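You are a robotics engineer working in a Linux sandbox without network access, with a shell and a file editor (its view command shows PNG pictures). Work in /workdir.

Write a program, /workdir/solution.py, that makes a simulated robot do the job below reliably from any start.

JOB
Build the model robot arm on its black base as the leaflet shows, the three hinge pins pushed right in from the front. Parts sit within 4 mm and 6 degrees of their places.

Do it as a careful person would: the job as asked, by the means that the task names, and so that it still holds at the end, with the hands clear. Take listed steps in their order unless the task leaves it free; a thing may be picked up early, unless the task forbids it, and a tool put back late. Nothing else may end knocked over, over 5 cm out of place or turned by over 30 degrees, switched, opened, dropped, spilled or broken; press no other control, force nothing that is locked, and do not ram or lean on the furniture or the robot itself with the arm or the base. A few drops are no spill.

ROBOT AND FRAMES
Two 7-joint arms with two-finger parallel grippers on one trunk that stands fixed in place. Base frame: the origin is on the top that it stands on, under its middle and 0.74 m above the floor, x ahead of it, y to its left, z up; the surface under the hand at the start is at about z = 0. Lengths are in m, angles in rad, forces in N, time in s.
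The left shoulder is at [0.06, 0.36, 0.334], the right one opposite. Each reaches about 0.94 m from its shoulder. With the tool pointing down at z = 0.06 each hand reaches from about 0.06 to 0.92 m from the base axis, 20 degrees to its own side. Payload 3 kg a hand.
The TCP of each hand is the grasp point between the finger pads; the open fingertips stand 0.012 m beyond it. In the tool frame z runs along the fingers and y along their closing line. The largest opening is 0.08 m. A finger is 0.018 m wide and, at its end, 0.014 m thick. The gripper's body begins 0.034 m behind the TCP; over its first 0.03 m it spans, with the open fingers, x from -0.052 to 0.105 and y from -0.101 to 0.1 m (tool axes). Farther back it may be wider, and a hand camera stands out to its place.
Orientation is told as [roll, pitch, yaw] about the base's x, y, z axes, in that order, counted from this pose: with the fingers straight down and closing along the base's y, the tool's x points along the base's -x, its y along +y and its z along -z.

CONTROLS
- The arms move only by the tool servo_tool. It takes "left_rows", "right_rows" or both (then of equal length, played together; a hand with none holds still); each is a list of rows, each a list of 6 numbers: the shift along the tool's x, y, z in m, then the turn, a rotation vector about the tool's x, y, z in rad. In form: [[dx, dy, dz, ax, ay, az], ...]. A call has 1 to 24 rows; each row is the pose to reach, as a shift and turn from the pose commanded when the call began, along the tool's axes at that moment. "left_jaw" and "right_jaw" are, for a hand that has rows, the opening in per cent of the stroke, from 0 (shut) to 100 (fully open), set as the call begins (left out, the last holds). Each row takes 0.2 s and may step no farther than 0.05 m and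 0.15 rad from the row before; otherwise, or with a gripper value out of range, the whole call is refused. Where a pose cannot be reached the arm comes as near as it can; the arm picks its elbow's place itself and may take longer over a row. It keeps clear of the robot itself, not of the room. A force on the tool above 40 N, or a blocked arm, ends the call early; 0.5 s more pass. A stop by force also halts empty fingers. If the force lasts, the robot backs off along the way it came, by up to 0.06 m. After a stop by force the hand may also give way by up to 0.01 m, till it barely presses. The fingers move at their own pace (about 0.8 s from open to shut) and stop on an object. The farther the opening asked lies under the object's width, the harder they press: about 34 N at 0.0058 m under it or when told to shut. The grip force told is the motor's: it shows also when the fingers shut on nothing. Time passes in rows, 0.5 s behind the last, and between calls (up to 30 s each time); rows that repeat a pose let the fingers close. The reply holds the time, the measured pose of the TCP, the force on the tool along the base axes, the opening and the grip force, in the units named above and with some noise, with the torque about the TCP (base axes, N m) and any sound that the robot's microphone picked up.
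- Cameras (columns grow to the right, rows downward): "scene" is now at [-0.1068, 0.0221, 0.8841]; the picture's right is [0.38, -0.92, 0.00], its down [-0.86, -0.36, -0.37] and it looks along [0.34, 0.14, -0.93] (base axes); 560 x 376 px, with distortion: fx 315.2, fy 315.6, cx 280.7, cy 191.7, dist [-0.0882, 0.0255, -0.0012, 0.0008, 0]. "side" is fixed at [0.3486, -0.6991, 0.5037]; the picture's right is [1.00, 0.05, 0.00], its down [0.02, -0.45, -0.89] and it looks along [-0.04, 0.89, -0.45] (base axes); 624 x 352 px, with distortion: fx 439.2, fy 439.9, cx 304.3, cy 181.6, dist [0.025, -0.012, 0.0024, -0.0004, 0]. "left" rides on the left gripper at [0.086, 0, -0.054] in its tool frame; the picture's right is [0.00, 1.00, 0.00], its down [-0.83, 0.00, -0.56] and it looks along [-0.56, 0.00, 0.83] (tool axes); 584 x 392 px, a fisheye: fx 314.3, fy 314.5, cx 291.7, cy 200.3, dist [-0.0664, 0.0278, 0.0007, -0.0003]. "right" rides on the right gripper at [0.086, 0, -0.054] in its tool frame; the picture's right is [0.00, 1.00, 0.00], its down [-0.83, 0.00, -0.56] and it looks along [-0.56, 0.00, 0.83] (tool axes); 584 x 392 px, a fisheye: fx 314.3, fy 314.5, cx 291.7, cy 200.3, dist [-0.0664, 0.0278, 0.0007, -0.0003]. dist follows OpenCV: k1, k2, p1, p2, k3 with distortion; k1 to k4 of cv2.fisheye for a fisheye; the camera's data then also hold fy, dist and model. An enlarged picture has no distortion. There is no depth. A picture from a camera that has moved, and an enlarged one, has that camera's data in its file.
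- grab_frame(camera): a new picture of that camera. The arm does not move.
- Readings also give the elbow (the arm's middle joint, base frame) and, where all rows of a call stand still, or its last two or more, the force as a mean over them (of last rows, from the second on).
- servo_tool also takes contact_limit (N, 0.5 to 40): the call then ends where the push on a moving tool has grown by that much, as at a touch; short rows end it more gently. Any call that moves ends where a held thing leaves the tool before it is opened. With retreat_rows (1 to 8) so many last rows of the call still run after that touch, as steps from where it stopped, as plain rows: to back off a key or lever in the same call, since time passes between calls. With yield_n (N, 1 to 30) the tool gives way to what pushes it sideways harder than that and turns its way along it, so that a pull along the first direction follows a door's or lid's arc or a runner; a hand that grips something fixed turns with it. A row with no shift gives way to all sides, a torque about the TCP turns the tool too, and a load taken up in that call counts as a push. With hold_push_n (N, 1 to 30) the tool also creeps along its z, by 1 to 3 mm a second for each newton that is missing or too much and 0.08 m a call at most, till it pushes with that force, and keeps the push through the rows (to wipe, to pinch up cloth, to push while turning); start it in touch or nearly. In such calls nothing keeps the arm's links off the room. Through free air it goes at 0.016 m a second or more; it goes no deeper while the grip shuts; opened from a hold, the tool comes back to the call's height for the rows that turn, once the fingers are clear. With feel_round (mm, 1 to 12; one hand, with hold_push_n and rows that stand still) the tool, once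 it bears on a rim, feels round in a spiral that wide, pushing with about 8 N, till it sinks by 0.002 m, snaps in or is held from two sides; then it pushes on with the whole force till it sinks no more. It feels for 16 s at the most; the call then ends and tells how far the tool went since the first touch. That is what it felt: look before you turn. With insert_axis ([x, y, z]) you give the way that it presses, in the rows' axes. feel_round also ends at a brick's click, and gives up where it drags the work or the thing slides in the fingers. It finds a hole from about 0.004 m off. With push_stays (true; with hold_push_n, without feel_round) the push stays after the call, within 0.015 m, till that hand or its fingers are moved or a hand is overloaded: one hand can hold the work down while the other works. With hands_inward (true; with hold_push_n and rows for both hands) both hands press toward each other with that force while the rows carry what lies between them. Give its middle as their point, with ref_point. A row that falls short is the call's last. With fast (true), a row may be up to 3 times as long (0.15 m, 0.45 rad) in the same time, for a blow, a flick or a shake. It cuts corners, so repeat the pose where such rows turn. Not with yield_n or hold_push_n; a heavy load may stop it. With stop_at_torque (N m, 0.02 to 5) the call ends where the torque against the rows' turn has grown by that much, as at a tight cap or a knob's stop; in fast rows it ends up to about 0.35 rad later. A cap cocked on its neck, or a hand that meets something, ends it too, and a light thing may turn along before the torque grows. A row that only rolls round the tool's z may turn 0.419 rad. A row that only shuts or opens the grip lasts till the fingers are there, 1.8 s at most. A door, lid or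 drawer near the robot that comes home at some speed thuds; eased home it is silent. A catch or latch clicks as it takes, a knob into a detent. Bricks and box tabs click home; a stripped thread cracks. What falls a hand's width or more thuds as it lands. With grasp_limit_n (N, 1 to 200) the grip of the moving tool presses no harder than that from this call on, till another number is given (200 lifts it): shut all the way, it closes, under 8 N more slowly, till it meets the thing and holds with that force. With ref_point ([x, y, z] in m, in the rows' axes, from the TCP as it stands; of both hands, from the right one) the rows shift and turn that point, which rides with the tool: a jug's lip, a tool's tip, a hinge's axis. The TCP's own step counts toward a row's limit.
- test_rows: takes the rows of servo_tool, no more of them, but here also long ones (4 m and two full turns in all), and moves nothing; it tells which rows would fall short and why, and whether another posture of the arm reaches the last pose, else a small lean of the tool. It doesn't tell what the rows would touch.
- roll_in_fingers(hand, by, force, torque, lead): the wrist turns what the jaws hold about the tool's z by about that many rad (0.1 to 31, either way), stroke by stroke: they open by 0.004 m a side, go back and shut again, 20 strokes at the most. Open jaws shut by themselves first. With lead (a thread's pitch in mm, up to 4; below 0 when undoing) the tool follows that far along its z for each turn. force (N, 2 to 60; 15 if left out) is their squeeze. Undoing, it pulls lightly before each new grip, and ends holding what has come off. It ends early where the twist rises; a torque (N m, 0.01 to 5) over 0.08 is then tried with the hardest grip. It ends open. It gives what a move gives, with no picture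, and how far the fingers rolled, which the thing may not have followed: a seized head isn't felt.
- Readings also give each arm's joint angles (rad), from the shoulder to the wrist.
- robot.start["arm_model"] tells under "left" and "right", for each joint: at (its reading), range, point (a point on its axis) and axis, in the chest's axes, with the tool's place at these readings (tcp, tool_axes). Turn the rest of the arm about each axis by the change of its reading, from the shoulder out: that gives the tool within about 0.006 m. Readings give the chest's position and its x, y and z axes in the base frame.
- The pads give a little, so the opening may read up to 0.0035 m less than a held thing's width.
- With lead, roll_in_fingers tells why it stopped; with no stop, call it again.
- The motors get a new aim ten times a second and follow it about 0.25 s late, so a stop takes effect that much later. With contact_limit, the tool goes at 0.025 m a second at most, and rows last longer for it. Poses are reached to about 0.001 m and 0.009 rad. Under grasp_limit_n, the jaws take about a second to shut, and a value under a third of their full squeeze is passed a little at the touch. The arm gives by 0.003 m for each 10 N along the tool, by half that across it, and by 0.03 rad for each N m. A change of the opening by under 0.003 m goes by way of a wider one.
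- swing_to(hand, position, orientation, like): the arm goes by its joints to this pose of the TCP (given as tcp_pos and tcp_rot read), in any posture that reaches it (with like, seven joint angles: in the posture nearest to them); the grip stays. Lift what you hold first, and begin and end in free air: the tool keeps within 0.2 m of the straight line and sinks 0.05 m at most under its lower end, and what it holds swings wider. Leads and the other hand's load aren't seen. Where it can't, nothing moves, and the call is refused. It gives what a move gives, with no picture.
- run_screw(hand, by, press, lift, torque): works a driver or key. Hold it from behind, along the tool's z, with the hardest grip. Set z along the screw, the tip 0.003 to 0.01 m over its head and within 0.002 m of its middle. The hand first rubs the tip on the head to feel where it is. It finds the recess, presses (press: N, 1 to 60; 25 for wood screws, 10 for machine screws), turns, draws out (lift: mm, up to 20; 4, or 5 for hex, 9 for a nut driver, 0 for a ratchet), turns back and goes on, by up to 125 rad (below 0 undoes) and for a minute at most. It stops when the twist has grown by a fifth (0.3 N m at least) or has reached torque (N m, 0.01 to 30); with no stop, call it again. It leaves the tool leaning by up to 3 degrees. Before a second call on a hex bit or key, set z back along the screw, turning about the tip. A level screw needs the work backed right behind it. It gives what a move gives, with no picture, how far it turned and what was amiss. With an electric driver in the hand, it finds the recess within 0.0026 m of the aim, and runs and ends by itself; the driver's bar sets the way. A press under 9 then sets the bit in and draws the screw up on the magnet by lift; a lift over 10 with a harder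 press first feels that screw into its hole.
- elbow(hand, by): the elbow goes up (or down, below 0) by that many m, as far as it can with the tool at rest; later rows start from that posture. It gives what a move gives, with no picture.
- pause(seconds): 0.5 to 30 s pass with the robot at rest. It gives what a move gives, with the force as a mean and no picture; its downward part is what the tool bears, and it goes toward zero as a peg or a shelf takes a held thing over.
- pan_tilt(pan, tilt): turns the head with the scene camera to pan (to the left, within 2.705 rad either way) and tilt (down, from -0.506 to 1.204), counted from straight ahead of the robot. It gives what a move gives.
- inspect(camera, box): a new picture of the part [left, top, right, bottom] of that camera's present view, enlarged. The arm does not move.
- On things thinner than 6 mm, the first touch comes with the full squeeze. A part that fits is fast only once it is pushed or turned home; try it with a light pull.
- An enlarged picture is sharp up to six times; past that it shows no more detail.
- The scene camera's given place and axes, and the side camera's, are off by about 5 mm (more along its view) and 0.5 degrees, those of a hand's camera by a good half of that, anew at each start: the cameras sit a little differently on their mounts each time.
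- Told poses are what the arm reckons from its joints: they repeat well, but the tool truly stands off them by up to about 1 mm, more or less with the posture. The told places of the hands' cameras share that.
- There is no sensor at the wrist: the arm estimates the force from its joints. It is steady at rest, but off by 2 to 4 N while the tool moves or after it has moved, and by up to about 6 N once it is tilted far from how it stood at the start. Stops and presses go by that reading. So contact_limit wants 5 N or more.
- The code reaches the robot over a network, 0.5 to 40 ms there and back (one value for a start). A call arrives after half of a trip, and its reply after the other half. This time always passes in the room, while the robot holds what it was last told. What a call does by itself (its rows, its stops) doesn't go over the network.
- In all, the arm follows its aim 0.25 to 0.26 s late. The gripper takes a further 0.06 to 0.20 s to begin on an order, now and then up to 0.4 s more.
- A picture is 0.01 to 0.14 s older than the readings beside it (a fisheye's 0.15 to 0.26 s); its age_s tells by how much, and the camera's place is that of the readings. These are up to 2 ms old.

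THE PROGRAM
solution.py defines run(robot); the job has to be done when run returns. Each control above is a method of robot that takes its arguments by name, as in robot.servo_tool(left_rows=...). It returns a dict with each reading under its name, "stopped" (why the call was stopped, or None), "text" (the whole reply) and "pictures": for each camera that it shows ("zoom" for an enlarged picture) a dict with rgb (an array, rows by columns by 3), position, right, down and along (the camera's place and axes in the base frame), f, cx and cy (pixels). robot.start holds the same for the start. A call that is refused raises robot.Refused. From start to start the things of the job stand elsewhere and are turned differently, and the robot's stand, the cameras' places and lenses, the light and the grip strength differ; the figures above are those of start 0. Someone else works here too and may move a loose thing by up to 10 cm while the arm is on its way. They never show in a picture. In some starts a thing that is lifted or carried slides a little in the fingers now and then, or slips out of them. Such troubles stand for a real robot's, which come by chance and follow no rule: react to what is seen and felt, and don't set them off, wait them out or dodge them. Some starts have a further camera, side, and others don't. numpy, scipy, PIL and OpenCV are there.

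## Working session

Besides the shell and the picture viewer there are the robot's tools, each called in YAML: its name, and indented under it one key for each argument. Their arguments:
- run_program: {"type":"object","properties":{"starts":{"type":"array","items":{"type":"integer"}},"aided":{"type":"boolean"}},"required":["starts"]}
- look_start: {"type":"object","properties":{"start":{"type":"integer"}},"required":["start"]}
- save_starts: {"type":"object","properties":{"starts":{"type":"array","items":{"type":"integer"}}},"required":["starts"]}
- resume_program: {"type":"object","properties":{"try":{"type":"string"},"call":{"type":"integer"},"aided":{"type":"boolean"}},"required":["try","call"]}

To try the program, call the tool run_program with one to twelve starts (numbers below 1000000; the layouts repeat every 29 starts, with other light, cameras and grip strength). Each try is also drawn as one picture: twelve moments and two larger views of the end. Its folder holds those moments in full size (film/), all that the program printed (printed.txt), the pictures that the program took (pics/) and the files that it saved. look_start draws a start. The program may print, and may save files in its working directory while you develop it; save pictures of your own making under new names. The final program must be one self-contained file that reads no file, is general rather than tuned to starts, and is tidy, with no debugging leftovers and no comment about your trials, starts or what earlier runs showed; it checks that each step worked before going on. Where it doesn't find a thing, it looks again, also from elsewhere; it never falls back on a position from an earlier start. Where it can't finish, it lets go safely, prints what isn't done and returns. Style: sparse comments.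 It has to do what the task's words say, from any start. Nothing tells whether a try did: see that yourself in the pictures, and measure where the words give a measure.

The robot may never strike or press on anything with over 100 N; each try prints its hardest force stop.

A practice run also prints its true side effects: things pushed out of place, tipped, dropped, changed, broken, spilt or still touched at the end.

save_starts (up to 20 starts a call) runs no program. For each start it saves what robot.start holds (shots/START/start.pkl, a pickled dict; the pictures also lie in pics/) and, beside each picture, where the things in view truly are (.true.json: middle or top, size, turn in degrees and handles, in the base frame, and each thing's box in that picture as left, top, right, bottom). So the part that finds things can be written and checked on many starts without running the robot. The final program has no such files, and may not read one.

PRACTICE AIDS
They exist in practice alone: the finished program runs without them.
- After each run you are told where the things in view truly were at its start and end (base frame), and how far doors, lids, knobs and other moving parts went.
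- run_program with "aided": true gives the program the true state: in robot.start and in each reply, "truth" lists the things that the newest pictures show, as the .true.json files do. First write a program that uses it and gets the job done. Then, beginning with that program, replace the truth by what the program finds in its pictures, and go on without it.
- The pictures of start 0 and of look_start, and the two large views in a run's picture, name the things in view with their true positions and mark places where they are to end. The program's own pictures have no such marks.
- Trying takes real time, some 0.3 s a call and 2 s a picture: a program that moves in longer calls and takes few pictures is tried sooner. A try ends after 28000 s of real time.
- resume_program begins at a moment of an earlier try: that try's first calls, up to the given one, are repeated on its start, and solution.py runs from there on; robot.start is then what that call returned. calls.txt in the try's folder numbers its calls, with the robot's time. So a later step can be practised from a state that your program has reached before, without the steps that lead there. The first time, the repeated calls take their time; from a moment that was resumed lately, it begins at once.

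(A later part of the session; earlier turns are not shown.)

```bash
cd /workdir; cat src/j_handler.py src/k_job.py
```

```text
# ---------------------------------------------------------------- taking, fitting and checking parts

SLIDES = [(x, z, angle) for angle in (0, -9, 9, -18, 18, -28, 28) for x, z in ((0, 0), (0, 7), (7, 0), (-7, 0), (0, -7))]
SWAYS = [axis * angle * DEG for axis in np.eye(3) for angle in (-4, -2.6, -1.3, 1.3, 2.6, 4)]
OFFSETS = np.array([(0, 0.3), (0, 0.3), (0, 1.2), (1, 0.3), (-1, 0.3), (0, -0.8)]) * MM
NUDGES = np.array([(0, 0), (0, 1.5), (1.5, -1.5), (-3, 0)]) * MM
HOVER, STAGE = 6 * MM, 17 * MM
ON_MODEL = spread(1.5, 1.2)


def corners_of(parts):
    return np.vstack([part.corners for part in parts])


def doubt(guesses, views, step, depthwise):
    """How far a part may be off its host's mouth for all that the views tell; depthwise weighs the way in."""
    part, host = guesses = [Guess(g.shape, g.T, g.prior, g.about) for g in guesses]
    trace(guesses, views, MM, 200)
    way = host.T[:3, :3] @ step.way
    tip = part.T[:3, 3] + way * (part.shape.corners @ (way @ part.T[:3, :3])).max()
    J = np.hstack([lever(tip - part.about), -lever(tip - host.about)])
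    along = np.outer(way, way)
    W = block_diag(np.eye(3) - (1 - depthwise) * along, 25 * MM * (np.eye(3) - step.kind.round * along)) @ J
    return np.sqrt(np.trace(W @ inv(equations(guesses, views, MM)[0])[:12, :12] @ W.T))


class Handler(Planner):
    def approach(self, hand, reach):
        """Brings the hand to the start of a reach, with the other arm out of its way."""
        hand.reach = reach
        self.make_room(hand, self.swept(hand))
        self.travel(hand, reach.trail[0])
        self.assure(hand, [*reach.before, reach.T, *reach.after])
        hand.rest()

    def swept(self, hand, margin=10 * MM):
        return hand.filled(np.vstack([hand.reach.trail[::3], hand.reach.trail[-1]]), hand.gear, margin)

    def assure(self, hand, poses):
        """Makes sure that the robot will let the hand through these poses."""
        if not hand.reaches(poses):
            self.park(self.other(hand), self.swept(hand, 45 * MM))
            if not hand.reaches(poses):
                self.refusals += 1
                raise Mishap(f"the {hand.name} arm cannot follow its path")

    def lose(self, part):
        self.parts = [p for p in self.parts if p not in self.with_riders(part)]
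        raise Mishap(f"the {part.kind.name} is not where it should be")

    def spot(self, hand, part, reach):
        """Measures a part where it lies."""
        view = self.view(hand.camera, part.corners, [part], FIXED, 12 * MM)
        guess = fit([Guess(part.kind.shape, part.T, part.prior)], [view], reach)
        note("  spot", guess.score(), guess.seen, twist_to(part.T, guess.T, part.middle) * 1e3, wrong(Part(part.kind, guess.T)))  # dev
        if guess.score() < 0.85 and part.kind is not BASE:
            free = freely(part.kind, part.T, [view], 10 * MM)
            note("  freely", free.score(), free.seen, twist_to(part.T, free.T, part.middle) * 1e3, wrong(Part(part.kind, free.T)))  # dev
            if free.seen > 30 and free.score() > max(guess.score() + 0.08, 0.7):
                guess, part.prior = free, PROPPED
        keep("pick", [guess], [view], hand=hand.T)  # dev
        if guess.refuted():
            self.refuted.append(part)
            self.lose(part)
        part.T = guess.T
        return view

    def examine(self, part):
        """Looks at a part from the side to tell its ends and faces apart."""
        side = unit(np.cross(part.T[:3, 0], EZ))

        def dislike(eye):
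            way, view = unit(eye - part.middle), self.planned_view(eye, part.corners, [part])
            seen, whole = (len(Edges(view.picture, part.kind.shape, part.T, MM, hiders).local) for hiders in (view.hiders, ()))
            return 6 * (abs(way @ side) - 0.7) ** 2 + 6 * (way[2] - 0.7) ** 2 + 5 * (1 - seen / whole)

        hand, part.examined = self.observer(self.hands, part.middle, dislike), True
        if hand:
            view = self.spot(hand, part, 8 * MM)
            guesses = [fit([Guess(part.kind.shape, part.T @ twin, part.prior)], [view], 4 * MM, 1500) for twin in part.kind.twins]
            note("  twins", [(round(g.score(), 2), round(g.score(lambda e: e.rim >= 0), 2)) for g in guesses])  # dev
            keep("twins", [max(guesses, key=Guess.support)], [view], hand=hand.T)  # dev
            part.T = max(guesses, key=lambda guess: guess.score() + guess.score(lambda e: e.rim >= 0)).T

    def pick(self, transfer):
        """Takes the part and tells so, unless it lies so differently that a new plan is called for."""
        hand, reach, part, planned = transfer.hand, transfer.take, transfer.part, transfer.part.T
        hand.open(reach.opening)
        self.approach(hand, reach)
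        self.spot(hand, part, 8 * MM)
        if apart(part.T, planned, 4, 5):
            hand.back_out()
            return False
        near = blend(reach.before[0], reach.T, 0.35)
        hand.way_out = [part.T @ inv(planned) @ reach.before[0]]
        hand.move(hand.way_out[0], part.T @ inv(planned) @ near, step=8 * MM)
        hand.rest()
        self.spot(hand, part, 4 * MM)
        change = part.T @ inv(planned)
        hand.settle(change @ near, unit((reach.before[0] - reach.T)[:3, 3]))
        hand.move(change @ reach.T, step=4 * MM, contact_limit=10)
        hand.shut(part, transfer.grip)
        part.outward, hand.way_out = UP, [change @ T for T in reach.after]
        (self.slide if part.kind is BASE else Hand.back_out)(hand)
        return hand.held

    def slide(self, hand):
        """Moves the base, too heavy for a safe grip, low over the table; small circles ease the turn where it drags."""
        base, (end, above) = hand.held, hand.way_out
        self.slides += 1
        for _ in range(4):
            start, goal = (at_height(T, end[2, 3] + 8 * MM) for T in (hand.aim, end))
            n = int(np.dot(gap(start, goal), (0.8 / MM, 1 / DEG))) + 5
            rows = np.arange(n + 12)
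            circles = 8 * MM * np.minimum(np.minimum(rows, rows[::-1]) / 5, 1)[:, None] * (rz(rows / 2) @ EX)
            if not hand.play([shifted(blend(start, goal, min(row / n, 1)), circles[row]) for row in rows]) or not hand.holds:
                break
        hand.play(straight(hand.T, at_height(hand.T, end[2, 3]), 1.5 * MM), contact_limit=12)
        hand.way_out = [hand.aim @ inv(end) @ above]
        hand.open(STROKE / 1.5)
        base.T = at_height(pose(rz(heading(base.T)), base.T[:3, 3]), 0)
        hand.back_out()
        self.spot(hand, base, 20 * MM)

    def swaying(self, part):
        """A guess at a part of the model, which rocks in its joints, and the poses that it may have rocked to."""
        if part.kind is BASE:
            return Guess(BASE.shape, part.T, spread([2, 2, 0.7], [0.3, 0.3, 1.5])), []
        foot = apply(self.base.T, 50 * MM * EZ)
        sway = lever(part.middle - foot)[:, 3:] * 2 * DEG
        return (Guess(part.kind.shape, part.T, inv(inv(spread(1, 1)) + sway @ sway.T)),
                [twisted(part.T, np.r_[0, 0, 0, self.base.T[:3, :3] @ angles], foot) for angles in SWAYS])

    def snap(self, hand, cameras, parts, border=8 * MM):
        """Views of the part in the hand and, if there is one, of its host."""
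        if not hand.holds:
            raise Mishap(f"the {hand.held.kind.name} has left the fingers")
        return [self.view(camera, corners_of(parts), parts, HAND_CAMERA if camera is hand.camera else OTHER_CAMERA, border)
                for camera in cameras]

    def measure(self, hand, parts, views, least=0.72):
        """Fits the held part, which may have slid in the fingers, and its host to the views."""
        part, *hosts = parts
        axes, pads = hand.T[:3, :3], apply(hand.T, PAD_MIDDLE * EZ)
        held = (Guess(part.kind.shape, part.T, spread([1.5, 0.4, 1.5], [0.6, 2.5, 0.6], axes), pads),
                [twisted(part.T, np.r_[axes @ (x, 0, z) * MM, axes[:, 1] * angle * DEG], pads) for x, z, angle in SLIDES[1:]])
        guesses, alternatives = zip(held, *map(self.swaying, hosts))
        guesses = refit(guesses, views, alternatives, (least, 0.8))
        note("  align", [(round(g.score(), 2), g.seen) for g in guesses], "held", np.kron(np.eye(2), axes.T) @ twist_to(part.T, guesses[0].T, pads) * 1e3, "host", hosts and twist_to(hosts[0].T, guesses[1].T, hosts[0].middle) * 1e3, wrong(*[Part(p.kind, g.T) for p, g in zip(parts, guesses)]))  # dev
        keep("align " + part.kind.name, *LAST, hand=hand.T)  # dev
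        return guesses

    def accept(self, hand, parts, guesses):
        if any(guess.refuted(0.5) for guess in guesses):
            raise Mishap(f"the {hand.held.kind.name} or its seat does not look as it should")
        for part, guess in zip(parts, guesses):
            self.shift(part, guess.T)
        hand.grip = Grip(inv(hand.held.T) @ hand.T, hand.grip.width, hand.grip.cost)

    def sits_as_planned(self, transfer):
        hand, parts = transfer.hand, [transfer.hand.held]
        self.accept(hand, parts, self.measure(hand, parts, self.snap(hand, [hand.camera], parts, 18 * MM), np.inf))
        return not apart(hand.grip.T, transfer.grip.T, 3.5, 4)

    def second_opinion(self, hands, parts, rate, reserved=()):
        """A view of a part and its host from where it leaves least doubt, as rate tells; none if no hand gets there."""
        points = corners_of(parts)
        hand = self.observer(hands, (points.min(0) + points.max(0)) / 2,
                             lambda eye: 3 / MM * rate([self.planned_view(eye, points, parts)]), reserved)
        return [self.view(hand.camera, points, parts, OTHER_CAMERA)] if hand else []

    def align(self, hand, step, looks):
        """Measures the held part against its host with its own camera, and with the other from where it helps most."""
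        parts = [hand.held, self.host(step)]
        views = self.snap(hand, [hand.camera], parts)
        guesses = self.measure(hand, parts, views)
        for look in range(2):
            if look < looks or doubt(guesses, views, step, 0.3) > 0.65 * MM:
                views += self.second_opinion([self.other(hand)], parts, lambda more: doubt(guesses, views + more, step, 0.3),
                                             [self.swept(hand)])
                guesses = self.measure(hand, parts, views)
        note("  doubt", doubt(guesses, views, step, 0.3) / MM)  # dev
        self.accept(hand, parts, guesses)

    def seat_pose(self, hand, step, short):
        """The tool's pose that has the held part that far short of its place."""
        return shifted(step.kind.nearest(self.goal(step), hand.held.T) @ hand.grip.T, -short * self.way(step))

    def short(self, part, step):
        return (self.goal(step)[:3, 3] - part.T[:3, 3]) @ self.way(step)

    def across(self, step):
        return self.host(step).T[:3, :3] @ np.eye(3)[step.way == 0].T

    def remeasure(self, hand, parts):
        hand.rest()
        self.accept(hand, parts, self.measure(hand, parts, self.snap(hand, self.cameras(parts), parts)))

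    def push_home(self, hand, step):
        """Slides the held part in, by stages where the model could be pushed over; tells whether it got home."""
        parts, way, stalls = [hand.held, self.host(step)], self.way(step), 0
        while stalls < len(NUDGES):
            before, rest = self.short(hand.held, step), self.goal(step)
            travel = STAGE if step.level and before > STAGE + 3 * MM else before + 1.5 * MM
            hand.play(straight(hand.aim, shifted(hand.aim, travel * way), 2.5 * MM), contact_limit=5 + stalls)
            if step.level or stalls or not hand.holds:
                self.remeasure(hand, parts)
            now, given = self.short(hand.held, step), (self.goal(step) - rest)[:3, 3] @ way
            note("  short", now * 1e3, "given", given * 1e3, "push", hand.force @ way, wrong(*parts))  # dev
            if now < (3 if step.level or stalls else 1.2) * MM:
                return True
            at_mouth = now > step.depth - 3 * MM
            if at_mouth or now > before - 1.5 * MM or given > 7 * MM:
                ease = self.across(step) @ NUDGES[stalls] * step.level - (max(given, 0) + 2 * MM) * way
                hand.move(shifted(hand.aim, ease), step=2.5 * MM)
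                self.shift(parts[1], shifted(parts[1].T, -max(given, 0) * way))
                self.remeasure(hand, parts)
                stalls = len(NUDGES) if at_mouth else stalls + 1
        hand.move(shifted(hand.aim, (self.short(hand.held, step) - step.depth - HOVER) * way), step=4 * MM)
        return False

    def seat(self, hand, step):
        """Lines the held part up before its seat and slides it in, a little to each side if it will not go."""
        start = hand.aim
        for attempt, offset in enumerate(OFFSETS):
            for _ in range(3):
                hover = self.seat_pose(hand, step, step.depth + HOVER)
                hand.way_out = [hover, start]
                hand.move(hover, step=5 * MM, contact_limit=10)
                hand.rest()
                self.align(hand, step, 1 + (attempt == 1))
                if not apart(hover, self.seat_pose(hand, step, step.depth + HOVER), 4, 4):
                    break
            home = self.seat_pose(hand, step, 0)
            self.assure(hand, [home, home @ inv(hand.reach.T) @ hand.reach.after[0]])
            hand.settle(shifted(self.seat_pose(hand, step, step.depth + 2.5 * MM), self.across(step) @ offset), -self.way(step))
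            if self.push_home(hand, step):
                return
        raise Mishap(f"the {step.title} does not go in")

    def release(self, hand):
        hand.way_out = [hand.aim @ inv(hand.reach.T) @ T for T in hand.reach.after]
        hand.open(hand.reach.opening)
        hand.back_out()

    def insert(self, transfer):
        hand, part, step = transfer.hand, transfer.hand.held, transfer.goal.step
        self.approach(hand, transfer.put)
        if self.sits_as_planned(transfer):
            self.seat(hand, step)
            part.step, part.T, hand.held = step, step.kind.nearest(part.T, self.goal(step)), None
            self.release(hand)
            hand.open(STROKE)
            self.confirm(step)

    def set_down(self, transfer):
        hand, part = transfer.hand, transfer.hand.held
        self.approach(hand, transfer.put)
        if self.sits_as_planned(transfer):
            goal = part.kind.nearest(transfer.goal.T, part.T)
            T = goal @ hand.grip.T
            hand.way_out = [shifted(T, DOWN_TO_TABLE), hand.aim]
            hand.move(hand.way_out[0])
            hand.settle(shifted(T, 7 * MM * EZ), EZ)
            for _ in range(3):
                if hand.T[2, 3] > T[2, 3] + MM:
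                    hand.play(straight(hand.aim, shifted(T, -2 * MM * EZ), 1.5 * MM), contact_limit=5)
            part.T, part.prior, part.moves, hand.held = goal, ON_TABLE, part.moves + 1, None
            self.release(hand)
            self.spot(hand, part, 8 * MM)

    def weigh_up(self, step, views):
        """Measures a fitted part against its host, wherever along its way in it may be."""
        part, host = self.fitted(step), self.host(step)
        for _ in range(2):
            home = step.kind.nearest(self.goal(step), part.T)
            own = (Guess(step.kind.shape, shifted(home, -self.way(step) * self.short(part, step)), ON_MODEL),
                   [part.T] + [shifted(home, -self.way(step) * s) for s in np.arange(0, step.depth, 5 * MM)])
            guesses, alternatives = zip(own, self.swaying(host))
            guesses = refit(guesses, views, alternatives, (np.inf, 0.8))
            if guesses[1].refuted(0.5):
                break
            self.shift(host, guesses[1].T)
        if not any(guess.refuted(0.5) for guess in guesses):
            self.shift(part, guesses[0].T)
        keep("after " + step.title, *LAST)  # dev
        note("  check", step.title, [(round(g.score(), 2), g.seen) for g in guesses], "doubt", doubt(guesses, views, step, 1) / MM, "rel", twist_to(step.place, step.kind.nearest(inv(host.T) @ part.T, step.place), step.place[:3, 3]) * 1e3, wrong(part, host))  # dev
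        return guesses

    def sits(self, step, shift, angle):
        return not apart(step.kind.nearest(self.fitted(step).T, self.goal(step)), self.goal(step), shift, angle)

    def look_over(self, step):
        """Finds out how a fitted part sits; if the cameras leave doubt where they are, one goes to a better place."""
        parts = [self.fitted(step), self.host(step)]
        views = [self.view(camera, corners_of(parts), parts, OTHER_CAMERA) for camera in self.cameras(parts)]
        guesses = self.weigh_up(step, views) if views else [Guess(step.kind.shape, parts[0].T, ON_MODEL), self.swaying(parts[1])[0]]
        if views and any(guess.refuted() for guess in guesses):
            views = []
        if doubt(guesses, views, step, 1) > MM or not self.sits(step, 2.5, 5):
            views += self.second_opinion(self.hands, parts, lambda more: doubt(guesses, views + more, step, 1))
            if views:
                own, host = self.weigh_up(step, views)
                if host.refuted(0.5):
                    raise Mishap("the model is not where it was")
                if own.refuted(0.5):
                    self.lose(parts[0])

    def poke(self, transfer, beyond, force):
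        """Takes closed fingers along a reach, and on beyond it till they push with that force."""
        hand, reach = transfer.hand, transfer.put
        hand.open(0.0)
        self.approach(hand, reach)
        hand.way_out = reach.before[::-1]
        hand.move(*reach.before[1:], reach.T, step=4 * MM, contact_limit=8)
        hand.play(straight(hand.aim, shifted(reach.T, beyond), 1.2 * MM), contact_limit=force)
        hand.move(reach.T, step=3 * MM)
        hand.back_out()
        hand.open(STROKE)

    def press(self, step):
        """Pushes a part the rest of its way with closed fingers."""
        part, way = self.fitted(step), self.way(step)
        travel = self.short(part, step) + 10 * MM
        outer = next((p for p in self.with_riders(part)[::-1] if self.way(p.step) @ way > 0.9))
        heel = outer.T[:3, 3] + way * (((outer.corners - outer.T[:3, 3]) @ way).min() - 3 * MM)
        spot = Part(DOT, pose(swing_between(EZ, -way), heel))
        transfers = cheapest([(0, [(Visit(space, spot, -10 * MM * way, False, POKES),)])
                              for space in self.spaces(self.standing(), None)], 9)[1]
        part.presses += 1
        note("PRESS", step.title, self.short(part, step) * 1e3, transfers and (transfers[0].hand.name, transfers[0].put.T[:3, 2], transfers[0].put.cost))  # dev
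        if transfers:
            self.poke(transfers[0], travel * way, 4 + part.presses)

    def confirm(self, step):
        """Checks a fitted part, presses it home if it stands short, and has it fitted anew if it sits wrong."""
        part, slack = self.fitted(step), 1.6 if step.kind is FOREARM else 1.0
        self.look_over(step)
        while step.level and part.presses < 4 and self.short(part, step) > (slack + 0.4 * part.presses) * MM:
            self.press(step)
            self.look_over(step)
        if not self.sits(step, 3.5, 6) and self.with_riders(part) == [part]:
            note("UNFIT", step.title)  # dev
            part.step, part.outward = None, -self.way(step) * (step.depth + HOVER)


# ---------------------------------------------------------------- the job

UNLOCKED = [step for step in LEAFLET if step.kind in (PIN, MOTOR, FOREARM, STYLUS)]


class Job(Handler):
    def advance(self):
        """Makes one transfer."""
        if self.lacking([BASE]):
            raise Mishap("the base is not to be seen")
        for part in self.standing():
            if not part.examined:
                self.examine(part)
        transfer, *_ = self.plan() or [None]
        if not transfer:
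            raise Mishap(f"no way to fit the {self.undone()[0].title}")
        note("STEP", self.undone()[0].title, "|", transfer.part.kind.name, transfer.hand.name, "fit" if transfer.goal.step else "aside", transfer.take.T[:3, 2], transfer.put.T[:3, 2], "skew", transfer.take.skew, transfer.goal.middle)  # dev
        if transfer.part.kind is DOT:
            self.poke(transfer, np.zeros(3), 8)
            raise Mishap(f"the {self.undone()[0].title} had to be pushed clear")
        if transfer.hand.held or self.pick(transfer):
            (self.insert if transfer.goal.step else self.set_down)(transfer)

    def review(self):
        """Checks all that may have worked loose, and again if something had to be pressed."""
        steps, presses = UNLOCKED, -1
        while not self.undone() and presses < (presses := sum(part.presses for part in self.parts)):
            note("REVIEW")  # dev
            for step in steps:
                self.confirm(step)
            steps = [step for step in steps if step.level]

    def back_off(self):
        """Brings both hands into free air; a part that has left the fingers has to be found again."""
        for hand in self.hands:
            hand.rest()
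            hand.shunned += [hand.reach.T] if hand.reach else []
            if not hand.holds:
                self.parts = [part for part in self.parts if part is not hand.held]
                hand.open(hand.opening)
            hand.back_out()

    def build(self):
        if self.surveyed:
            self.back_off()
            self.survey()
        else:
            self.first_survey()
        for _ in range(3 * len(LEAFLET)):
            self.review()
            if not self.undone():
                return
            self.advance()

    def leave(self):
        """Puts down what is still held and parks both arms."""
        self.back_off()
        for hand in self.hands * 3:
            if hand.held and (transfers := self.riddance(hand)):
                self.set_down(transfers[0])
        for hand in self.hands:
            if hand.held:
                above = hand.aim
                hand.play(straight(above, at_height(above, 0), 4 * MM), contact_limit=6)
                hand.open(min(hand.width + 12 * MM, STROKE))
                hand.move(above)
            self.travel(hand, PARKED)

    def persist(self, action, tries):
        """Repeats an action till it ends well, or has gone wrong that often at one step of the leaflet."""
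        failures = [0] * (len(LEAFLET) + 1)
        while max(failures) < tries:
            try:
                return action()
            except (Mishap, self.robot.Refused, np.linalg.LinAlgError) as mishap:
                note("MISHAP", mishap)  # dev
                print("Setback:", mishap)
                failures[len(self.undone())] += 1


def run(robot):
    robot = Recorder(robot)  # dev
    job = Job(robot)
    job.persist(job.build, 8)
    job.persist(job.leave, 3)
    for step in LEAFLET:
        if not job.fitted(step) or step in UNLOCKED and not job.sits(step, 4, 6):
            print("Not done:", step.title)
    finale(job)  # dev
```

```bash
cd /workdir; cat src/h_bench.py; cat src/g_survey.py
```

```text
# ---------------------------------------------------------------- moving about the bench

PARKED = np.array([0, -0.3, 0, 1.8, 0, 1.64, 0])
HAND_CAMERA, OTHER_CAMERA, SCENE_CAMERA = spread(0.4, 0.08), spread(1.5, 0.2), spread(6, 0.5)
LANES = [(22, 0.11), (22, 0.17), (15, 0.17), (15, 0.26)]
LOOKOUTS = ((0.24, 0.6, 0.62), (0.2, -0.15, 0.5), (0.42, 0.2, 0.55), (0.1, 0.15, 0.5), (0.42, -0.35, 0.55),
            (0.05, 0.7, 0.55), (0.05, -0.6, 0.55))


class Bench:
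    """The robot, what is known of the things round it, and safe ways to move and to look."""

    def __init__(self, robot):
        self.robot = robot
        self.hands = [Hand(robot, name) for name in ("left", "right")]
        self.scene = Camera(robot, "scene")
        self.parts, self.refuted, self.surveyed = [], [], False
        x, y = Table.CELLS[..., 0], Table.CELLS[..., 1]
        self.table = Table(np.where(x > 0.4, 0.27, 0.1))

    def other(self, hand):
        return self.hands[hand is self.hands[0]]

    def standing(self, *without):
        return [p for p in self.parts if p not in without and not any(p is hand.held for hand in self.hands)]

    @property
    def base(self):
        return next(p for p in self.parts if p.kind is BASE)

    def with_riders(self, part):
        """The part and all that is fitted to it."""
        riders = [p for p in self.parts if p.step and p.step.host is part.kind and (part.step or part.kind is BASE)]
        return [part] + [p for rider in riders for p in self.with_riders(rider)]

    def shift(self, part, T):
        change = T @ inv(part.T)
        for p in self.with_riders(part):
            p.T = change @ p.T

    def space(self, hand, *reserved):
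        other = self.other(hand)
        return Space(hand, Obstacles(self.table, placed(self.standing())),
                     np.vstack([other.filled(other.q, other.gear), *reserved]))

    def swings(self, hand, goal):
        """Tries to bring the arm to a posture, a load by a low and direct way; tells whether it got there."""
        space, ways = self.space(hand), LANES * bool(hand.held) + [(margin, np.inf) for margin in (22, 14, 7, 3)]
        for margin, lane in ways if abs(goal - hand.q).max() > 0.02 else ():
            try:
                for q in space.route(hand.q, goal, hand.gear, margin * MM, lane, hand.wake) or ():
                    hand.swing(q)
            except self.robot.Refused as refusal:
                note("refused", refusal, hand.name, hand.q.round(3).tolist(), q.round(3).tolist(), self.other(hand).q.round(3).tolist(), hand.held and (hand.held.kind.name, hand.grip.T.round(4).tolist()))  # dev
                space.shy += 8 * MM
            if hand.stands_at(goal):
                break
        hand.stands_at(goal) or note("no route", hand.name, hand.q.round(3).tolist(), goal.round(3).tolist(), self.other(hand).q.round(3).tolist())  # dev
        return hand.stands_at(goal)

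    def travel(self, hand, goal):
        if not self.swings(hand, goal):
            self.make_room(hand, hand.filled(np.linspace(hand.q, goal, 8), hand.gear, 40 * MM))
            if not self.swings(hand, goal):
                raise Mishap(f"no way for the {hand.name} arm")

    def park(self, hand, reserved):
        """Brings the arm up to where it leaves most room to the reserved balls; tells whether it could."""
        q = np.array([hand.q] + [PARKED + [angle, lean, 0, bend, 0, 0, 0] for angle in np.arange(-1.8, 1.9, 0.2)
                                 for lean, bend in ((-0.3, -0.3), (0, 0), (0.55, -0.55))])
        gaps = between_balls(*hand.balls(q, hand.gear), reserved[:, :3], reserved[:, 3])
        costs = 5 * shortfall(gaps[:, 10:].min(1), 60 * MM) + 2 * shortfall(gaps[:, 2:10], 45 * MM).sum(1)
        costs[1:] += 0.3 + 8 * shortfall(self.space(hand).room(q[1:], hand.gear).min(1), 20 * MM)
        costs[0] += np.inf if hand.T[2, 3] < 0.42 else 0
        return any(self.swings(hand, q[k]) for k in np.argsort(costs + 0.15 * abs(q - hand.q).sum(1))[:3])

    def make_room(self, hand, reserved):
        """Parks the other arm, and this one before it if it shuts the other in."""
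        other = self.other(hand)
        if not self.park(other, reserved) and not hand.way_out:
            self.park(hand, other.filled(other.q, other.gear))
            self.park(other, reserved)

    def hiders(self, *without):
        return ([(p.kind.shape, p.T) for p in self.parts if p not in without]
                + [(hand_shape(h.grip.width if h.held else h.width), h.T) for h in self.hands])

    def view(self, camera, points, parts, prior=HAND_CAMERA, border=8 * MM):
        picture = camera.zoom(points, border)
        return View(picture, in_the_way(self.hiders(*parts), picture.eye, points), prior)

    def vantages(self, hand, middle, dislike, reserved):
        """Postures for a look at middle, the best first; dislike rates the camera's place."""
        space, other = self.space(hand, *reserved), self.other(hand)
        blockers = np.vstack([other.filled(other.q, other.gear[:0], 0.0), hand.column, np.array(MAST) * MM])
        options, found = [], []
        for e in np.arange(8, 90, 16) * DEG:
            for a in np.linspace(0, 2 * np.pi, int(20 * np.cos(e)) + 2)[1:]:
                way = rz(a) @ ry(-e) @ EX
                sight = middle + np.outer(np.linspace(0.04, 0.22, 10), way)
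                if between_balls(sight, 0, blockers[:, :3], blockers[:, 3]).min() > 0 and self.table.room(*sight.T).min() > 5 * MM:
                    cost = dislike(sight[-1])
                    options += [(cost, sight[-1]), (cost + 0.25, middle + 0.31 * way)]
        for n, (cost, eye) in enumerate(sorted(options, key=lambda option: option[0])):
            while found and found[0][0] < cost + 0.3:
                yield heapq.heappop(found)
            extra, q = aimed(space, eye, middle)
            if q is not None:
                heapq.heappush(found, (cost + extra, n, hand, eye, q))
        yield from sorted(found)

    def observer(self, hands, middle, dislike, reserved=()):
        """Brings one of the hands to a good place for a look at middle; gives that hand, if one got there."""
        options, missed = [self.vantages(hand, middle, dislike, reserved) for hand in hands if not hand.held], []
        for cost, _, hand, eye, q in heapq.merge(*options, key=lambda option: option[0]):
            if len(missed) < 4 and all(h is not hand or norm(eye - e) > 0.16 for h, e in missed):
                note("  vantage", hand.name, cost)  # dev
                if self.swings(hand, q):
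                    hand.open(STROKE)
                    return hand
                missed.append((hand, eye))
        return None

    def cameras(self, parts):
        """The hands' cameras that have the parts in view as they stand."""
        points = np.vstack([part.corners for part in parts])
        return [hand.camera for hand in self.hands if hand.held is parts[0]
                or hand.camera.shows(points).mean() > 0.6 and norm(hand.camera.eye - points.mean(0)) < 0.42]

    def planned_view(self, eye, points, parts):
        middle = points.mean(0)
        size = norm(points - middle, axis=1).max() / norm(middle - eye)
        picture = Picture(np.zeros((580, 580, 0)), pose(swing_between(EZ, unit(middle - eye)), eye), 280 / size, (290, 290))
        return View(picture, in_the_way(self.hiders(*parts), eye, points), OTHER_CAMERA)

    def sight(self, camera, low, high):
        balls, solids = [np.array(MAST[:-7]) * MM], []
        for hand in self.hands:
            own = hand.camera is camera
            balls.append(hand.filled(hand.q, hand.gear[:0 if own else None], 0.0))
            solids += [apply(hand.T, solid.corners) for solid in hand_shape(hand.width).solids if own]
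        return Overview(camera, camera.overview(low, high), np.vstack(balls), solids)

    def sights(self):
        """Overviews of the table, one after another, from more and more places."""
        for hand in self.hands:
            self.travel(hand, PARKED)
        self.scene.turn(0.2, 1.17)
        yield self.sight(self.scene, (-0.08, -0.7), (0.88, 0.92))
        for x, y, z in LOOKOUTS:
            hand = self.hands[y < 0.1]
            eye = np.array([x + 0.04, y, z])
            self.make_room(hand, np.array([[*eye, 0.18]]))
            q = aimed(self.space(hand), eye, np.array([x, y, 0]))[1]
            if q is not None and self.swings(hand, q):
                hand.rest()
                yield self.sight(hand.camera, (max(x - 0.4, -0.1), y - 0.4), (x + 0.4, y + 0.4))

    def lacking(self, kinds=KIT):
        return [kind for kind in kinds if sum(p.kind is kind for p in self.parts) < kind.count]

    def search(self, sights, least, kinds=KIT):
        """Adds the lacking parts that the sights show, the surest first."""
        hope = 0.86
        leads = {(kind, sight, fallen): (hope - 0.06 * fallen, None, None)
                 for kind in kinds for sight in sights for fallen in range(min(len(kind.stances), 2))}
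        while lacking := self.lacking(kinds):
            kind, sight, fallen = key = max((key for key in leads if key[0] in lacking), key=lambda key: leads[key][0])
            belief, T, known = leads[key]
            if belief < least:
                return
            if known != len(self.parts):
                belief, T = sight.find(kind, self.parts, fallen, self.refuted)
                leads[key] = belief - 0.06 * fallen, T, len(self.parts)
                continue
            note("  found", kind.name, sight.camera.name, fallen, belief, apply(T, kind.shape.middle), heading(T) / DEG)  # dev
            self.parts.append(Part(kind, T))
            leads.update({(k, s, 0): (hope, None, None) for k, _ in kind.slots for s in sights})

    def search_propped(self, sights, kind):
        """Adds a part that has come to rest on or against something, if the sights together bear it out."""
        taken, tried, found = Obstacles(None, placed(self.parts)), [], []

        def likely(T, overlap=12 * MM):
            return (self.table.floor(apply(T, kind.shape.middle)) > 0 and not any(p.same(kind, T) for p in self.refuted)
                    and taken.room(apply(T, kind.shape.points[::25])).min() > -overlap)

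        def refined(T):
            showing = [sight for sight in sights if sight.picture.shows(Part(kind, T).middle[None]).all()]
            return showing and freely(kind, T, [sight.view(kind, T, self.parts, 25 * MM) for sight in showing], 9 * MM)

        def merit(guess):
            return (guess.score() - 0.45) * guess.seen

        leads = sorted(((agree - 0.012 * rank, T, sight) for sight in sights
                        for patch in sight.leads(kind, range(len(kind.stances)), sight.evidence(kind, self.parts))
                        for rank, (agree, T) in enumerate(patch) if agree > 0.2 and likely(T)), key=lambda lead: -lead[0])
        quick = [fit([Guess(kind.shape, T, PROPPED)], [sight.view(kind, T, self.parts, 20 * MM)], 6 * MM, 120, 6 * MM)
                 for _, T, sight in leads[:200]]
        for guess in sorted(quick, key=lambda guess: -guess.score()):
            if len(found) < 10 and likely(guess.T) and not any(p.same(kind, guess.T) for p in tried):
                tried.append(Part(kind, guess.T))
                found += filter(None, [refined(guess.T)])
        for _ in range(2):
            found += filter(None, [refined(guess.T) for guess in sorted(found, key=merit)[-2:]])
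        best = max((guess for guess in found if likely(guess.T, 4 * MM)), key=merit, default=None)
        note("  propped", kind.name, len(leads), [(round(g.score(), 2), g.seen, (apply(g.T, kind.shape.middle) * 1e3).round()) for g in found], best and (best.score(), apply(best.T, kind.shape.middle), best.T[:3, 2]))  # dev
        if best and best.score() > 0.5:
            self.parts.append(Part(kind, best.T, prior=PROPPED))

    def first_survey(self):
        for hand in self.hands:
            hand.move(shifted(hand.aim, np.clip(0.45 - hand.T[2, 3], 0, 0.15) * EZ), step=40 * MM)
        self.parts, more = [], self.sights()
        sights = [next(more)]
        self.table = Table(heights(sights, [], 0.1))
        sights += itertools.islice(more, 2)
        self.search(sights, 0.65, [BASE])
        if self.lacking([BASE]):
            sights += more
            self.search(sights, 0.6, [BASE])
        if self.lacking([BASE]):
            raise Mishap("the base is not to be seen")
        base = self.parts[0]
        self.table = Table(heights(sights, [base], 0.1))
        self.calibrate(base)
        for sight in sights:
            sight.realign()
        self.match_up(sights[:1], 14 * MM)
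        self.search(sights, 0.72)
        self.match_up(sights, 5 * MM)
        self.complete(sights, more)
        self.table, self.surveyed = Table(heights(sights, self.parts, 0.06)), True
        keep_survey(self, sights)  # dev

    def match_up(self, sights, reach):
        """Fits all parts in all sights together, which also tells how the scene camera sits."""
        guesses = [Guess(p.kind.shape, p.T, spread(0.3, 0.1) if p.kind is BASE else ON_TABLE) for p in self.parts]
        views = [View(s.picture, prior=SCENE_CAMERA if s.camera is self.scene else OTHER_CAMERA) for s in sights]
        fit(guesses, views, reach, 250)
        note("matched", [round(g.score(), 2) for g in guesses], [twist_to(v.start, v.picture.T, v.about) * 1e3 for v in views])  # dev
        for part, guess in zip(self.parts, guesses):
            part.T = guess.T
        self.scene.fix = inv(self.scene.told) @ views[0].picture.T @ inv(views[0].start) @ self.scene.told @ self.scene.fix
        sights[0].realign()

    def complete(self, sights, more):
        """Looks from more places while parts are lacking, and at last takes less sure sightings too."""
        while self.lacking((BASE, *PARTS)) and (sight := next(more, None)):
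            self.forget_moved(sight)
            sights.append(sight)
            self.search([sight], 0.72)
        self.search(sights, 0.58)
        for kind in self.lacking(PARTS):
            self.search_propped(sights, kind)
        if self.lacking((BASE, *PARTS)):
            self.refuted = []

    def forget_moved(self, sight):
        """Drops the loose parts that are no longer there, and follows the model if it has been shifted."""
        for part in [p for p in self.standing() if p.kind in (BASE, *PARTS) and not p.step]:
            if sight.misses(part, self.standing(part)):
                note("  gone", part.kind.name)  # dev
                if len(model := self.with_riders(part)) == 1:
                    self.parts.remove(part)
                elif (found := sight.find(BASE, self.standing(*model), False, []))[0] > 0.55:
                    self.shift(part, found[1])

    def survey(self):
        """Finds out what has moved, and where to."""
        more = self.sights()
        sights = [next(more)]
        for holder in [p for p in self.parts if p.kind.slots]:
            belief, T = sights[0].find(holder.kind, self.standing(holder), False, [])
< truncated lines 277-292 >
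...ls, 16)
            usable = space.room(q, hand.gear).min(1) > 20 * MM
            q, R = q[usable], tools[index[usable], :3, :3]
            for _ in range(4 if len(q) else 0):
                novelty = np.min([norm(R - S, axis=(1, 2)) for S in used] + [np.full(len(q), 2.0)], axis=0)
                k = np.argmin(posture_cost(hand, q) + 0.04 * abs(q - hand.q).sum(1) - novelty)
                used.append(R[k])
                if not self.swings(hand, q[k]):
                    continue
                hand.rest()
                view = self.view(hand.camera, base.corners, [base], FIXED)
                guess = fit([Guess(BASE.shape, base.T, spread(15, 4), base.middle)], [view], 20 * MM)
                note("calib", hand.name, guess.score(), guess.seen, twist_to(base.T, guess.T, base.middle) * 1e3)  # dev
                keep("calib", [guess], [view], hand=hand.T)  # dev
                if guess.score() > 0.6:
                    sightings.append((hand.camera, view.start, guess))
        cameras = [hand.camera for hand in self.hands]
        info, pull = block_diag(spread([50, 50, 0.5], [0.05, 0.05, 20]), *[spread(4, 0.4)] * 2), np.zeros(18)
        for camera, T, guess in sightings:
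            to_world = lever(base.middle - T[:3, 3]) @ np.kron(np.eye(2), T[:3, :3])
            J = np.hstack([np.eye(6)] + [-to_world * (camera is c) for c in cameras])
            weight = inv(inv(guess.info + spread(50, 20)) + inv(spread(0.4, 0.08)))
            info += J.T @ weight @ J
            pull += J.T @ weight @ twist_to(base.T, guess.T, base.middle)
        move, *fixes = np.linalg.solve(info, pull).reshape(3, 6)
        note("calibrated", move * 1e3, np.array(fixes) * 1e3, "sd", np.sqrt(np.diag(inv(info))) * 1e3)  # dev
        base.T = twisted(base.T, move, base.middle)
        for camera, fix in zip(cameras, fixes):
            camera.fix = camera.fix @ pose(turn(fix[3:]), fix[:3])


def aimed(space, eye, target):
    """The cost of the best posture that points the hand's camera from eye at target, and that posture."""
    hand, R = space.arm, swing_between(EZ, unit(target - eye))
    q = hand.solve([pose(R @ rz(roll), eye) @ inv(MOUNT) for roll in np.arange(12) * np.pi / 6], 12)[0]
    if not len(q):
        return np.inf, None
    room = space.room(q, hand.gear)
    outer = room[:, 10:].min(1)
    costs = posture_cost(hand, q) + 0.05 * abs(q - hand.q).sum(1) + 2 * shortfall(outer, AMPLE)
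    costs[(outer < 15 * MM) | (room.min(1) < 0)] = np.inf
    return (costs.min(), q[costs.argmin()]) if costs.min() < np.inf else (np.inf, None)


def in_the_way(hiders, eye, points):
    """Those of the hiders that come near the sight lines from eye to the points."""
    middle = points.mean(0)
    ray, size, near = middle - eye, norm(points - middle, axis=1).max(), []
    for shape, T in hiders:
        centre = apply(T, shape.middle) - eye
        if norm(centre - np.clip(centre @ ray / (ray @ ray), 0, 1) * ray) < shape.radius + size + 10 * MM:
            near.append((shape, T))
    return near


# ---------------------------------------------------------------- finding things on the table

# log(red / green) and log(blue / green), counted from those of the wood
HUES = {"wood": (0, 0), "grey": (-0.19, 0.27), "teal": (-0.7, 0.28), "blue": (-0.55, 0.68), "yellow": (-0.05, -0.62),
        "red": (0.62, 0.1)}
SHRINK = 2


def hue_number(colour):
    return list(HUES).index(colour if colour in HUES else "grey")


def disc(radius):
    return cv2.getStructuringElement(cv2.MORPH_ELLIPSE, (2 * radius + 1,) * 2)


def fill(mask, uv, value=1):
    cv2.fillConvexPoly(mask, cv2.convexHull(np.round(np.clip(uv, -2e4, 2e4)).astype(np.int32)), value)


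@functools.cache
def headings(kind, stance):
    """The different poses of a part that lies in one of its stances, turned about the upright."""
    poses = np.array(spins(24 * int(np.ceil(kind.shape.radius / (45 * MM))))) @ kind.stances[stance]
    traces = np.einsum("aij,btij->abt", poses[:, :3, :3], (poses[:, None] @ kind.turns)[..., :3, :3]).max(2)
    return poses[~np.tril(traces > 2.9999, -1).any(1)]


def bulky(mask, size):
    return cv2.morphologyEx(mask.astype(np.uint8), cv2.MORPH_OPEN, np.ones((size | 1, size | 1), np.uint8)) > 0


class Overview:
    """A picture of the table from above with its pixels sorted by colour; the robot's balls and solids hide some."""

    def __init__(self, camera, picture, balls, solids):
        self.camera, self.picture, self.told = camera, picture, camera.told
        self.in_camera = inv(camera.told @ camera.fix) @ picture.T
        hidden = picture.blind.astype(np.uint8)
        rim = np.c_[circle(1, 16), np.zeros(16)]
        for *middle, radius in balls:
            points = middle + (radius + 4 * MM) * 1.05 * rim @ swing_between(EZ, unit(picture.eye - middle)).T
            if points[:, 2].max() < picture.eye[2] - 0.03:
                fill(hidden, picture.project(points))
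        for points in solids:
            fill(hidden, picture.project(points[points[:, 2] < picture.eye[2] - 0.005]))
        picture.blind = hidden > 0
        self.seen = ~picture.blind[::SHRINK, ::SHRINK]
        log = np.log(cv2.GaussianBlur(picture.rgb.astype(np.float32), (0, 0), 1)[::SHRINK, ::SHRINK] + 6)
        hue = log[..., ::2] - log[..., 1:2]
        known = hue[self.seen]
        warmth = known[:, 0] - known[:, 1]
        known = known[norm(known - np.median(known[warmth > np.percentile(warmth, 70)], 0), axis=1) < 0.12]
        away = norm((hue - np.median(known, 0))[..., None, :] - np.float32(list(HUES.values())), axis=3)
        self.hue = away.argmin(2)
        self.wood = self.seen & (away[..., 0] < 0.11)
        light, share = (cv2.blur(np.float32(v), (99, 99)) for v in (self.wood * log[..., 1], self.wood))
        self.light = log[..., 1] - light / (share + 1e-6)
        self.wood &= self.light > -0.8
        self.top = np.zeros(self.wood.shape, np.uint8)
        bare = cv2.morphologyEx(self.wood.astype(np.uint8), cv2.MORPH_OPEN, disc(3))
        fill(self.top, cv2.findNonZero(bare)[:, 0] if bare.any() else np.zeros((1, 2)))
        self.top[cv2.dilate(bulky(bare == 0, 99).astype(np.uint8), disc(3)) > 0] = 0

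    def realign(self):
        self.picture.T = self.told @ self.camera.fix @ self.in_camera

    def pixels(self, points):
        return self.picture.project(points) / SHRINK

    def cover(self, parts):
        mask = np.zeros(self.wood.shape, np.uint8)
        for solid, T in placed(parts):
            fill(mask, self.pixels(apply(T, solid.corners)))
        return cv2.dilate(mask, disc(1)) > 0

    def evidence(self, kind, parts):
        """Two layers: has the part's colour, and is not wood; 1 for yes, -1 for no, 0 where something may hide it."""
        colour = kind.shape.solids[0].colour
        like = self.hue == hue_number(colour)
        if colour == "black":
            like = like & (self.light < -0.45) | (self.hue == 0) & ~self.wood & (self.light < -0.8)
        elif colour == "white":
            like &= self.light > -0.1
        known = self.seen.copy()
        for k in range(1, len(HUES)):
            known &= ~((self.hue == k) & self.cover([p for p in parts if hue_number(p.kind.shape.solids[0].colour) == k]))
        return np.dstack([np.where(like, 1, -1) * known, np.where(self.wood, -1, 1) * self.seen]).astype(np.float32)

    def match(self, kind, T, evidence, reach):
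        """How well the part's silhouette agrees with the evidence at best within reach, and at which pose."""
        first, eye = kind.shape.solids[0], apply(inv(T), self.picture.eye)
        solids = sorted(kind.shape.solids, key=lambda solid: -norm(solid.middle - eye))
        corners = [self.pixels(apply(T, solid.corners)) for solid in solids]
        low = np.floor(np.vstack(corners).min(0)).astype(int) - 5
        size = np.vstack(corners).max(0).astype(int) + 6 - low
        inside, whole = np.zeros((2, *size[::-1]), np.uint8)
        for solid, uv in zip(solids, corners):
            fill(whole, uv - low)
            fill(inside, uv - low, int(solid.colour == first.colour))
        ring = cv2.dilate(whole, disc(4)) - cv2.dilate(whole, disc(1))
        inside, ring, whole = (np.float32(mask / max(mask.sum(), 1)) for mask in (inside, ring, whole))
        kernel = np.dstack([0.5 * inside - 0.3 * ring, 0.2 * whole])
        scale = self.picture.pixel(apply(T, first.middle)) * SHRINK
        n = int(reach / scale)
        window = cv2.warpAffine(evidence, np.float32([[1, 0, n - low[0]], [0, 1, n - low[1]]]), tuple(size + 2 * n),
                                flags=cv2.INTER_NEAREST)
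        _, score, _, (u, v) = cv2.minMaxLoc(cv2.matchTemplate(window, kernel, cv2.TM_CCORR))
        return score, shifted(T, scale * np.array([u - n, n - v, 0]))

    def view(self, kind, T, others, border):
        corners = apply(T, kind.shape.corners)
        hiders = [(p.kind.shape, p.T) for p in others] + [(k.shape, T @ slot) for k, slot in kind.slots]
        return View(self.picture.cut(corners, border), in_the_way(hiders, self.picture.eye, corners))

    def fitted(self, kind, T, others, reach, **options):
        return fit([Guess(kind.shape, T, ON_TABLE)], [self.view(kind, T, others, reach + 8 * MM)], reach, **options)

    def belief(self, kind, guess, evidence):
        """From 0 to 1, how well edges and colours bear a fitted part out; few edges count for less."""
        edges = (guess.score() * guess.seen + 0.45 * 12) / (guess.seen + 12)
        return edges * np.clip(self.match(kind, guess.T, evidence, 0)[0] / 0.45, 0, 1)

    def leads(self, kind, stances, evidence):
        """Rough sightings of a part that lies in one of these stances: a list for each patch of its colour."""
        first = kind.shape.solids[0]
        patches = cv2.morphologyEx((evidence[..., 0] > 0).astype(np.uint8), cv2.MORPH_CLOSE, disc(2))
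        depth = cv2.distanceTransform(patches, cv2.DIST_L2, 3) * self.top
        pixel = self.picture.pixel(np.zeros(3)) * SHRINK
        for _ in range(40):
            _, deepest, _, seed = cv2.minMaxLoc(depth)
            if deepest * pixel < min(0.3 * np.sort(first.half)[1], 7 * MM):
                break
            cv2.circle(depth, seed, int(max(kind.shape.radius / pixel, 1.5 * deepest)), 0, -1)
            rough = []
            for T in (T for stance in stances for T in headings(kind, stance)):
                middle = apply(T, first.middle)
                T = shifted(T, self.picture.ground(np.array(seed) * SHRINK, middle[2]) - middle)
                rough.append(self.match(kind, T, evidence, kind.shape.radius))
            yield sorted(rough, key=lambda lead: -lead[0])

    def find(self, kind, parts, fallen, refuted):
        """The best new sighting of a part, as laid out or fallen over: its belief and its pose."""
        evidence, taken = self.evidence(kind, parts), Obstacles(None, placed(parts))
        patches = self.leads(kind, range(1, len(kind.stances)) if fallen else (0,), evidence)
        rough = sorted((lead for patch in patches for lead in patch if lead[0] > 0.3), key=lambda lead: -lead[0])
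        rough = [r for r in rough if taken.room(apply(r[1], kind.shape.points[::25])).min() > -5 * MM][:30]
        slots = [Part(k, p.T @ slot) for p in parts for k, slot in p.kind.slots if k is kind and not fallen]
        rough += [self.match(kind, slot.T, evidence, 0) for slot in slots]
        quick = [(agree, self.fitted(kind, T, parts, 5 * MM, count=120, finest=5 * MM)) for agree, T in rough if agree > 0.3]
        quick = [(agree + g.score(), g.T) for agree, g in quick if not any(p.same(kind, g.T) for p in parts + refuted)]
        close = [self.fitted(kind, T, parts, 3 * MM) for _, T in sorted(quick, key=lambda q: -q[0])[:4]]
        found = [(self.belief(kind, g, evidence) + 0.1 * any(slot.same(kind, g.T) for slot in slots), g.T) for g in close]
        return max(found, key=lambda f: f[0], default=(0.0, None))

    def misses(self, part, others):
        """Whether the picture shows that a part is no longer where it was."""
        points = apply(part.T, part.kind.shape.points[::20])
        if self.picture.shows(points).mean() < 0.6:
            return False
        guess = self.fitted(part.kind, part.T, others, 4 * MM)
        alone = self.fitted(part.kind, part.T, [], 4 * MM, finest=4 * MM)
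        belief = self.belief(part.kind, guess, self.evidence(part.kind, others))
        note("   still", part.kind.name, guess.seen, alone.seen, guess.score(), belief)  # dev
        return guess.seen > 0.5 * alone.seen and guess.score() < 0.62 and belief < (0.55 if part.kind is BASE else 0.44)

    def under_cells(self, mask, level=0.0):
        uv = self.pixels(Table.CELLS + level * EZ).astype(np.float32)
        return cv2.remap(mask.astype(np.uint8), uv[..., 0], uv[..., 1], cv2.INTER_NEAREST) > 0


def freely(kind, T, views, reach):
    """Fits a part that may lean on something or lie on top of it."""
    props = [(0, 0, 0, 0, 0, 0), (0, 0, 15, 0, 0, 0)] + [(0, 0, 6, *25 * rz(a * np.pi / 2) @ EX) for a in range(4)]
    starts = [twisted(T, twist, apply(T, kind.shape.middle)) for twist in props * np.repeat([MM, DEG], 3)]
    best = max((fit([Guess(kind.shape, S, PROPPED)], views, reach, 150, 4 * MM) for S in starts), key=Guess.score)
    return fit([Guess(kind.shape, best.T, PROPPED)], views, 4 * MM, finest=0 if len(views) == 1 else 4 * MM)


def heights(sights, parts, small):
    """How high things other than the parts may stand on each cell of the table; small ones no higher than small."""
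    x, y = Table.CELLS[..., 0], Table.CELLS[..., 1]
    height, seen, wood = np.full(x.shape, small), np.zeros(x.shape, bool), np.zeros(x.shape, bool)
    for sight in sights:
        bare = bulky(sight.wood, 3)
        clear = bare | (cv2.dilate(sight.cover(parts).astype(np.uint8), disc(2)) > 0)
        clear = ~bulky(~clear, 3) & sight.seen
        seen |= sight.under_cells(sight.seen)
        wood |= sight.under_cells(bare)
        for level in Table.LEVELS[Table.LEVELS < small]:
            free = sight.under_cells(clear, level)
            height[free] = np.minimum(height[free], level)
    wood = bulky(wood, 9)
    height[~bulky((height > 0) & seen, 3)] = 0
    aside = np.maximum(y - y[wood].max(), y[wood].min() - y)
    # a wide thing on the table is a leaflet, which leans back from its front edge
    boards = bulky((height > 0) & seen & (aside < 0) & (x > 0.3) & (x < x[wood].max()), 25)
    behind = cv2.dilate(np.cumsum(boards, axis=0).astype(np.float32), np.ones((1, 21))) * Table.CELL
    height[~seen] = np.where(x > 0.34, 0.275, 0.016)[~seen]
    sloping = (height > 0) & (cv2.dilate(boards.astype(np.uint8), disc(10)) > 0)
    height[sloping] = np.maximum(height, np.minimum(1.9 * behind, 0.275))[sloping]
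    height[aside > 0] = np.maximum(height, np.where((x > 0.34) & (aside > 0.06), 0.48, 0.14))[aside > 0]
    height[x > x[wood].max() - 5 * MM] = 1.5
    return height
```

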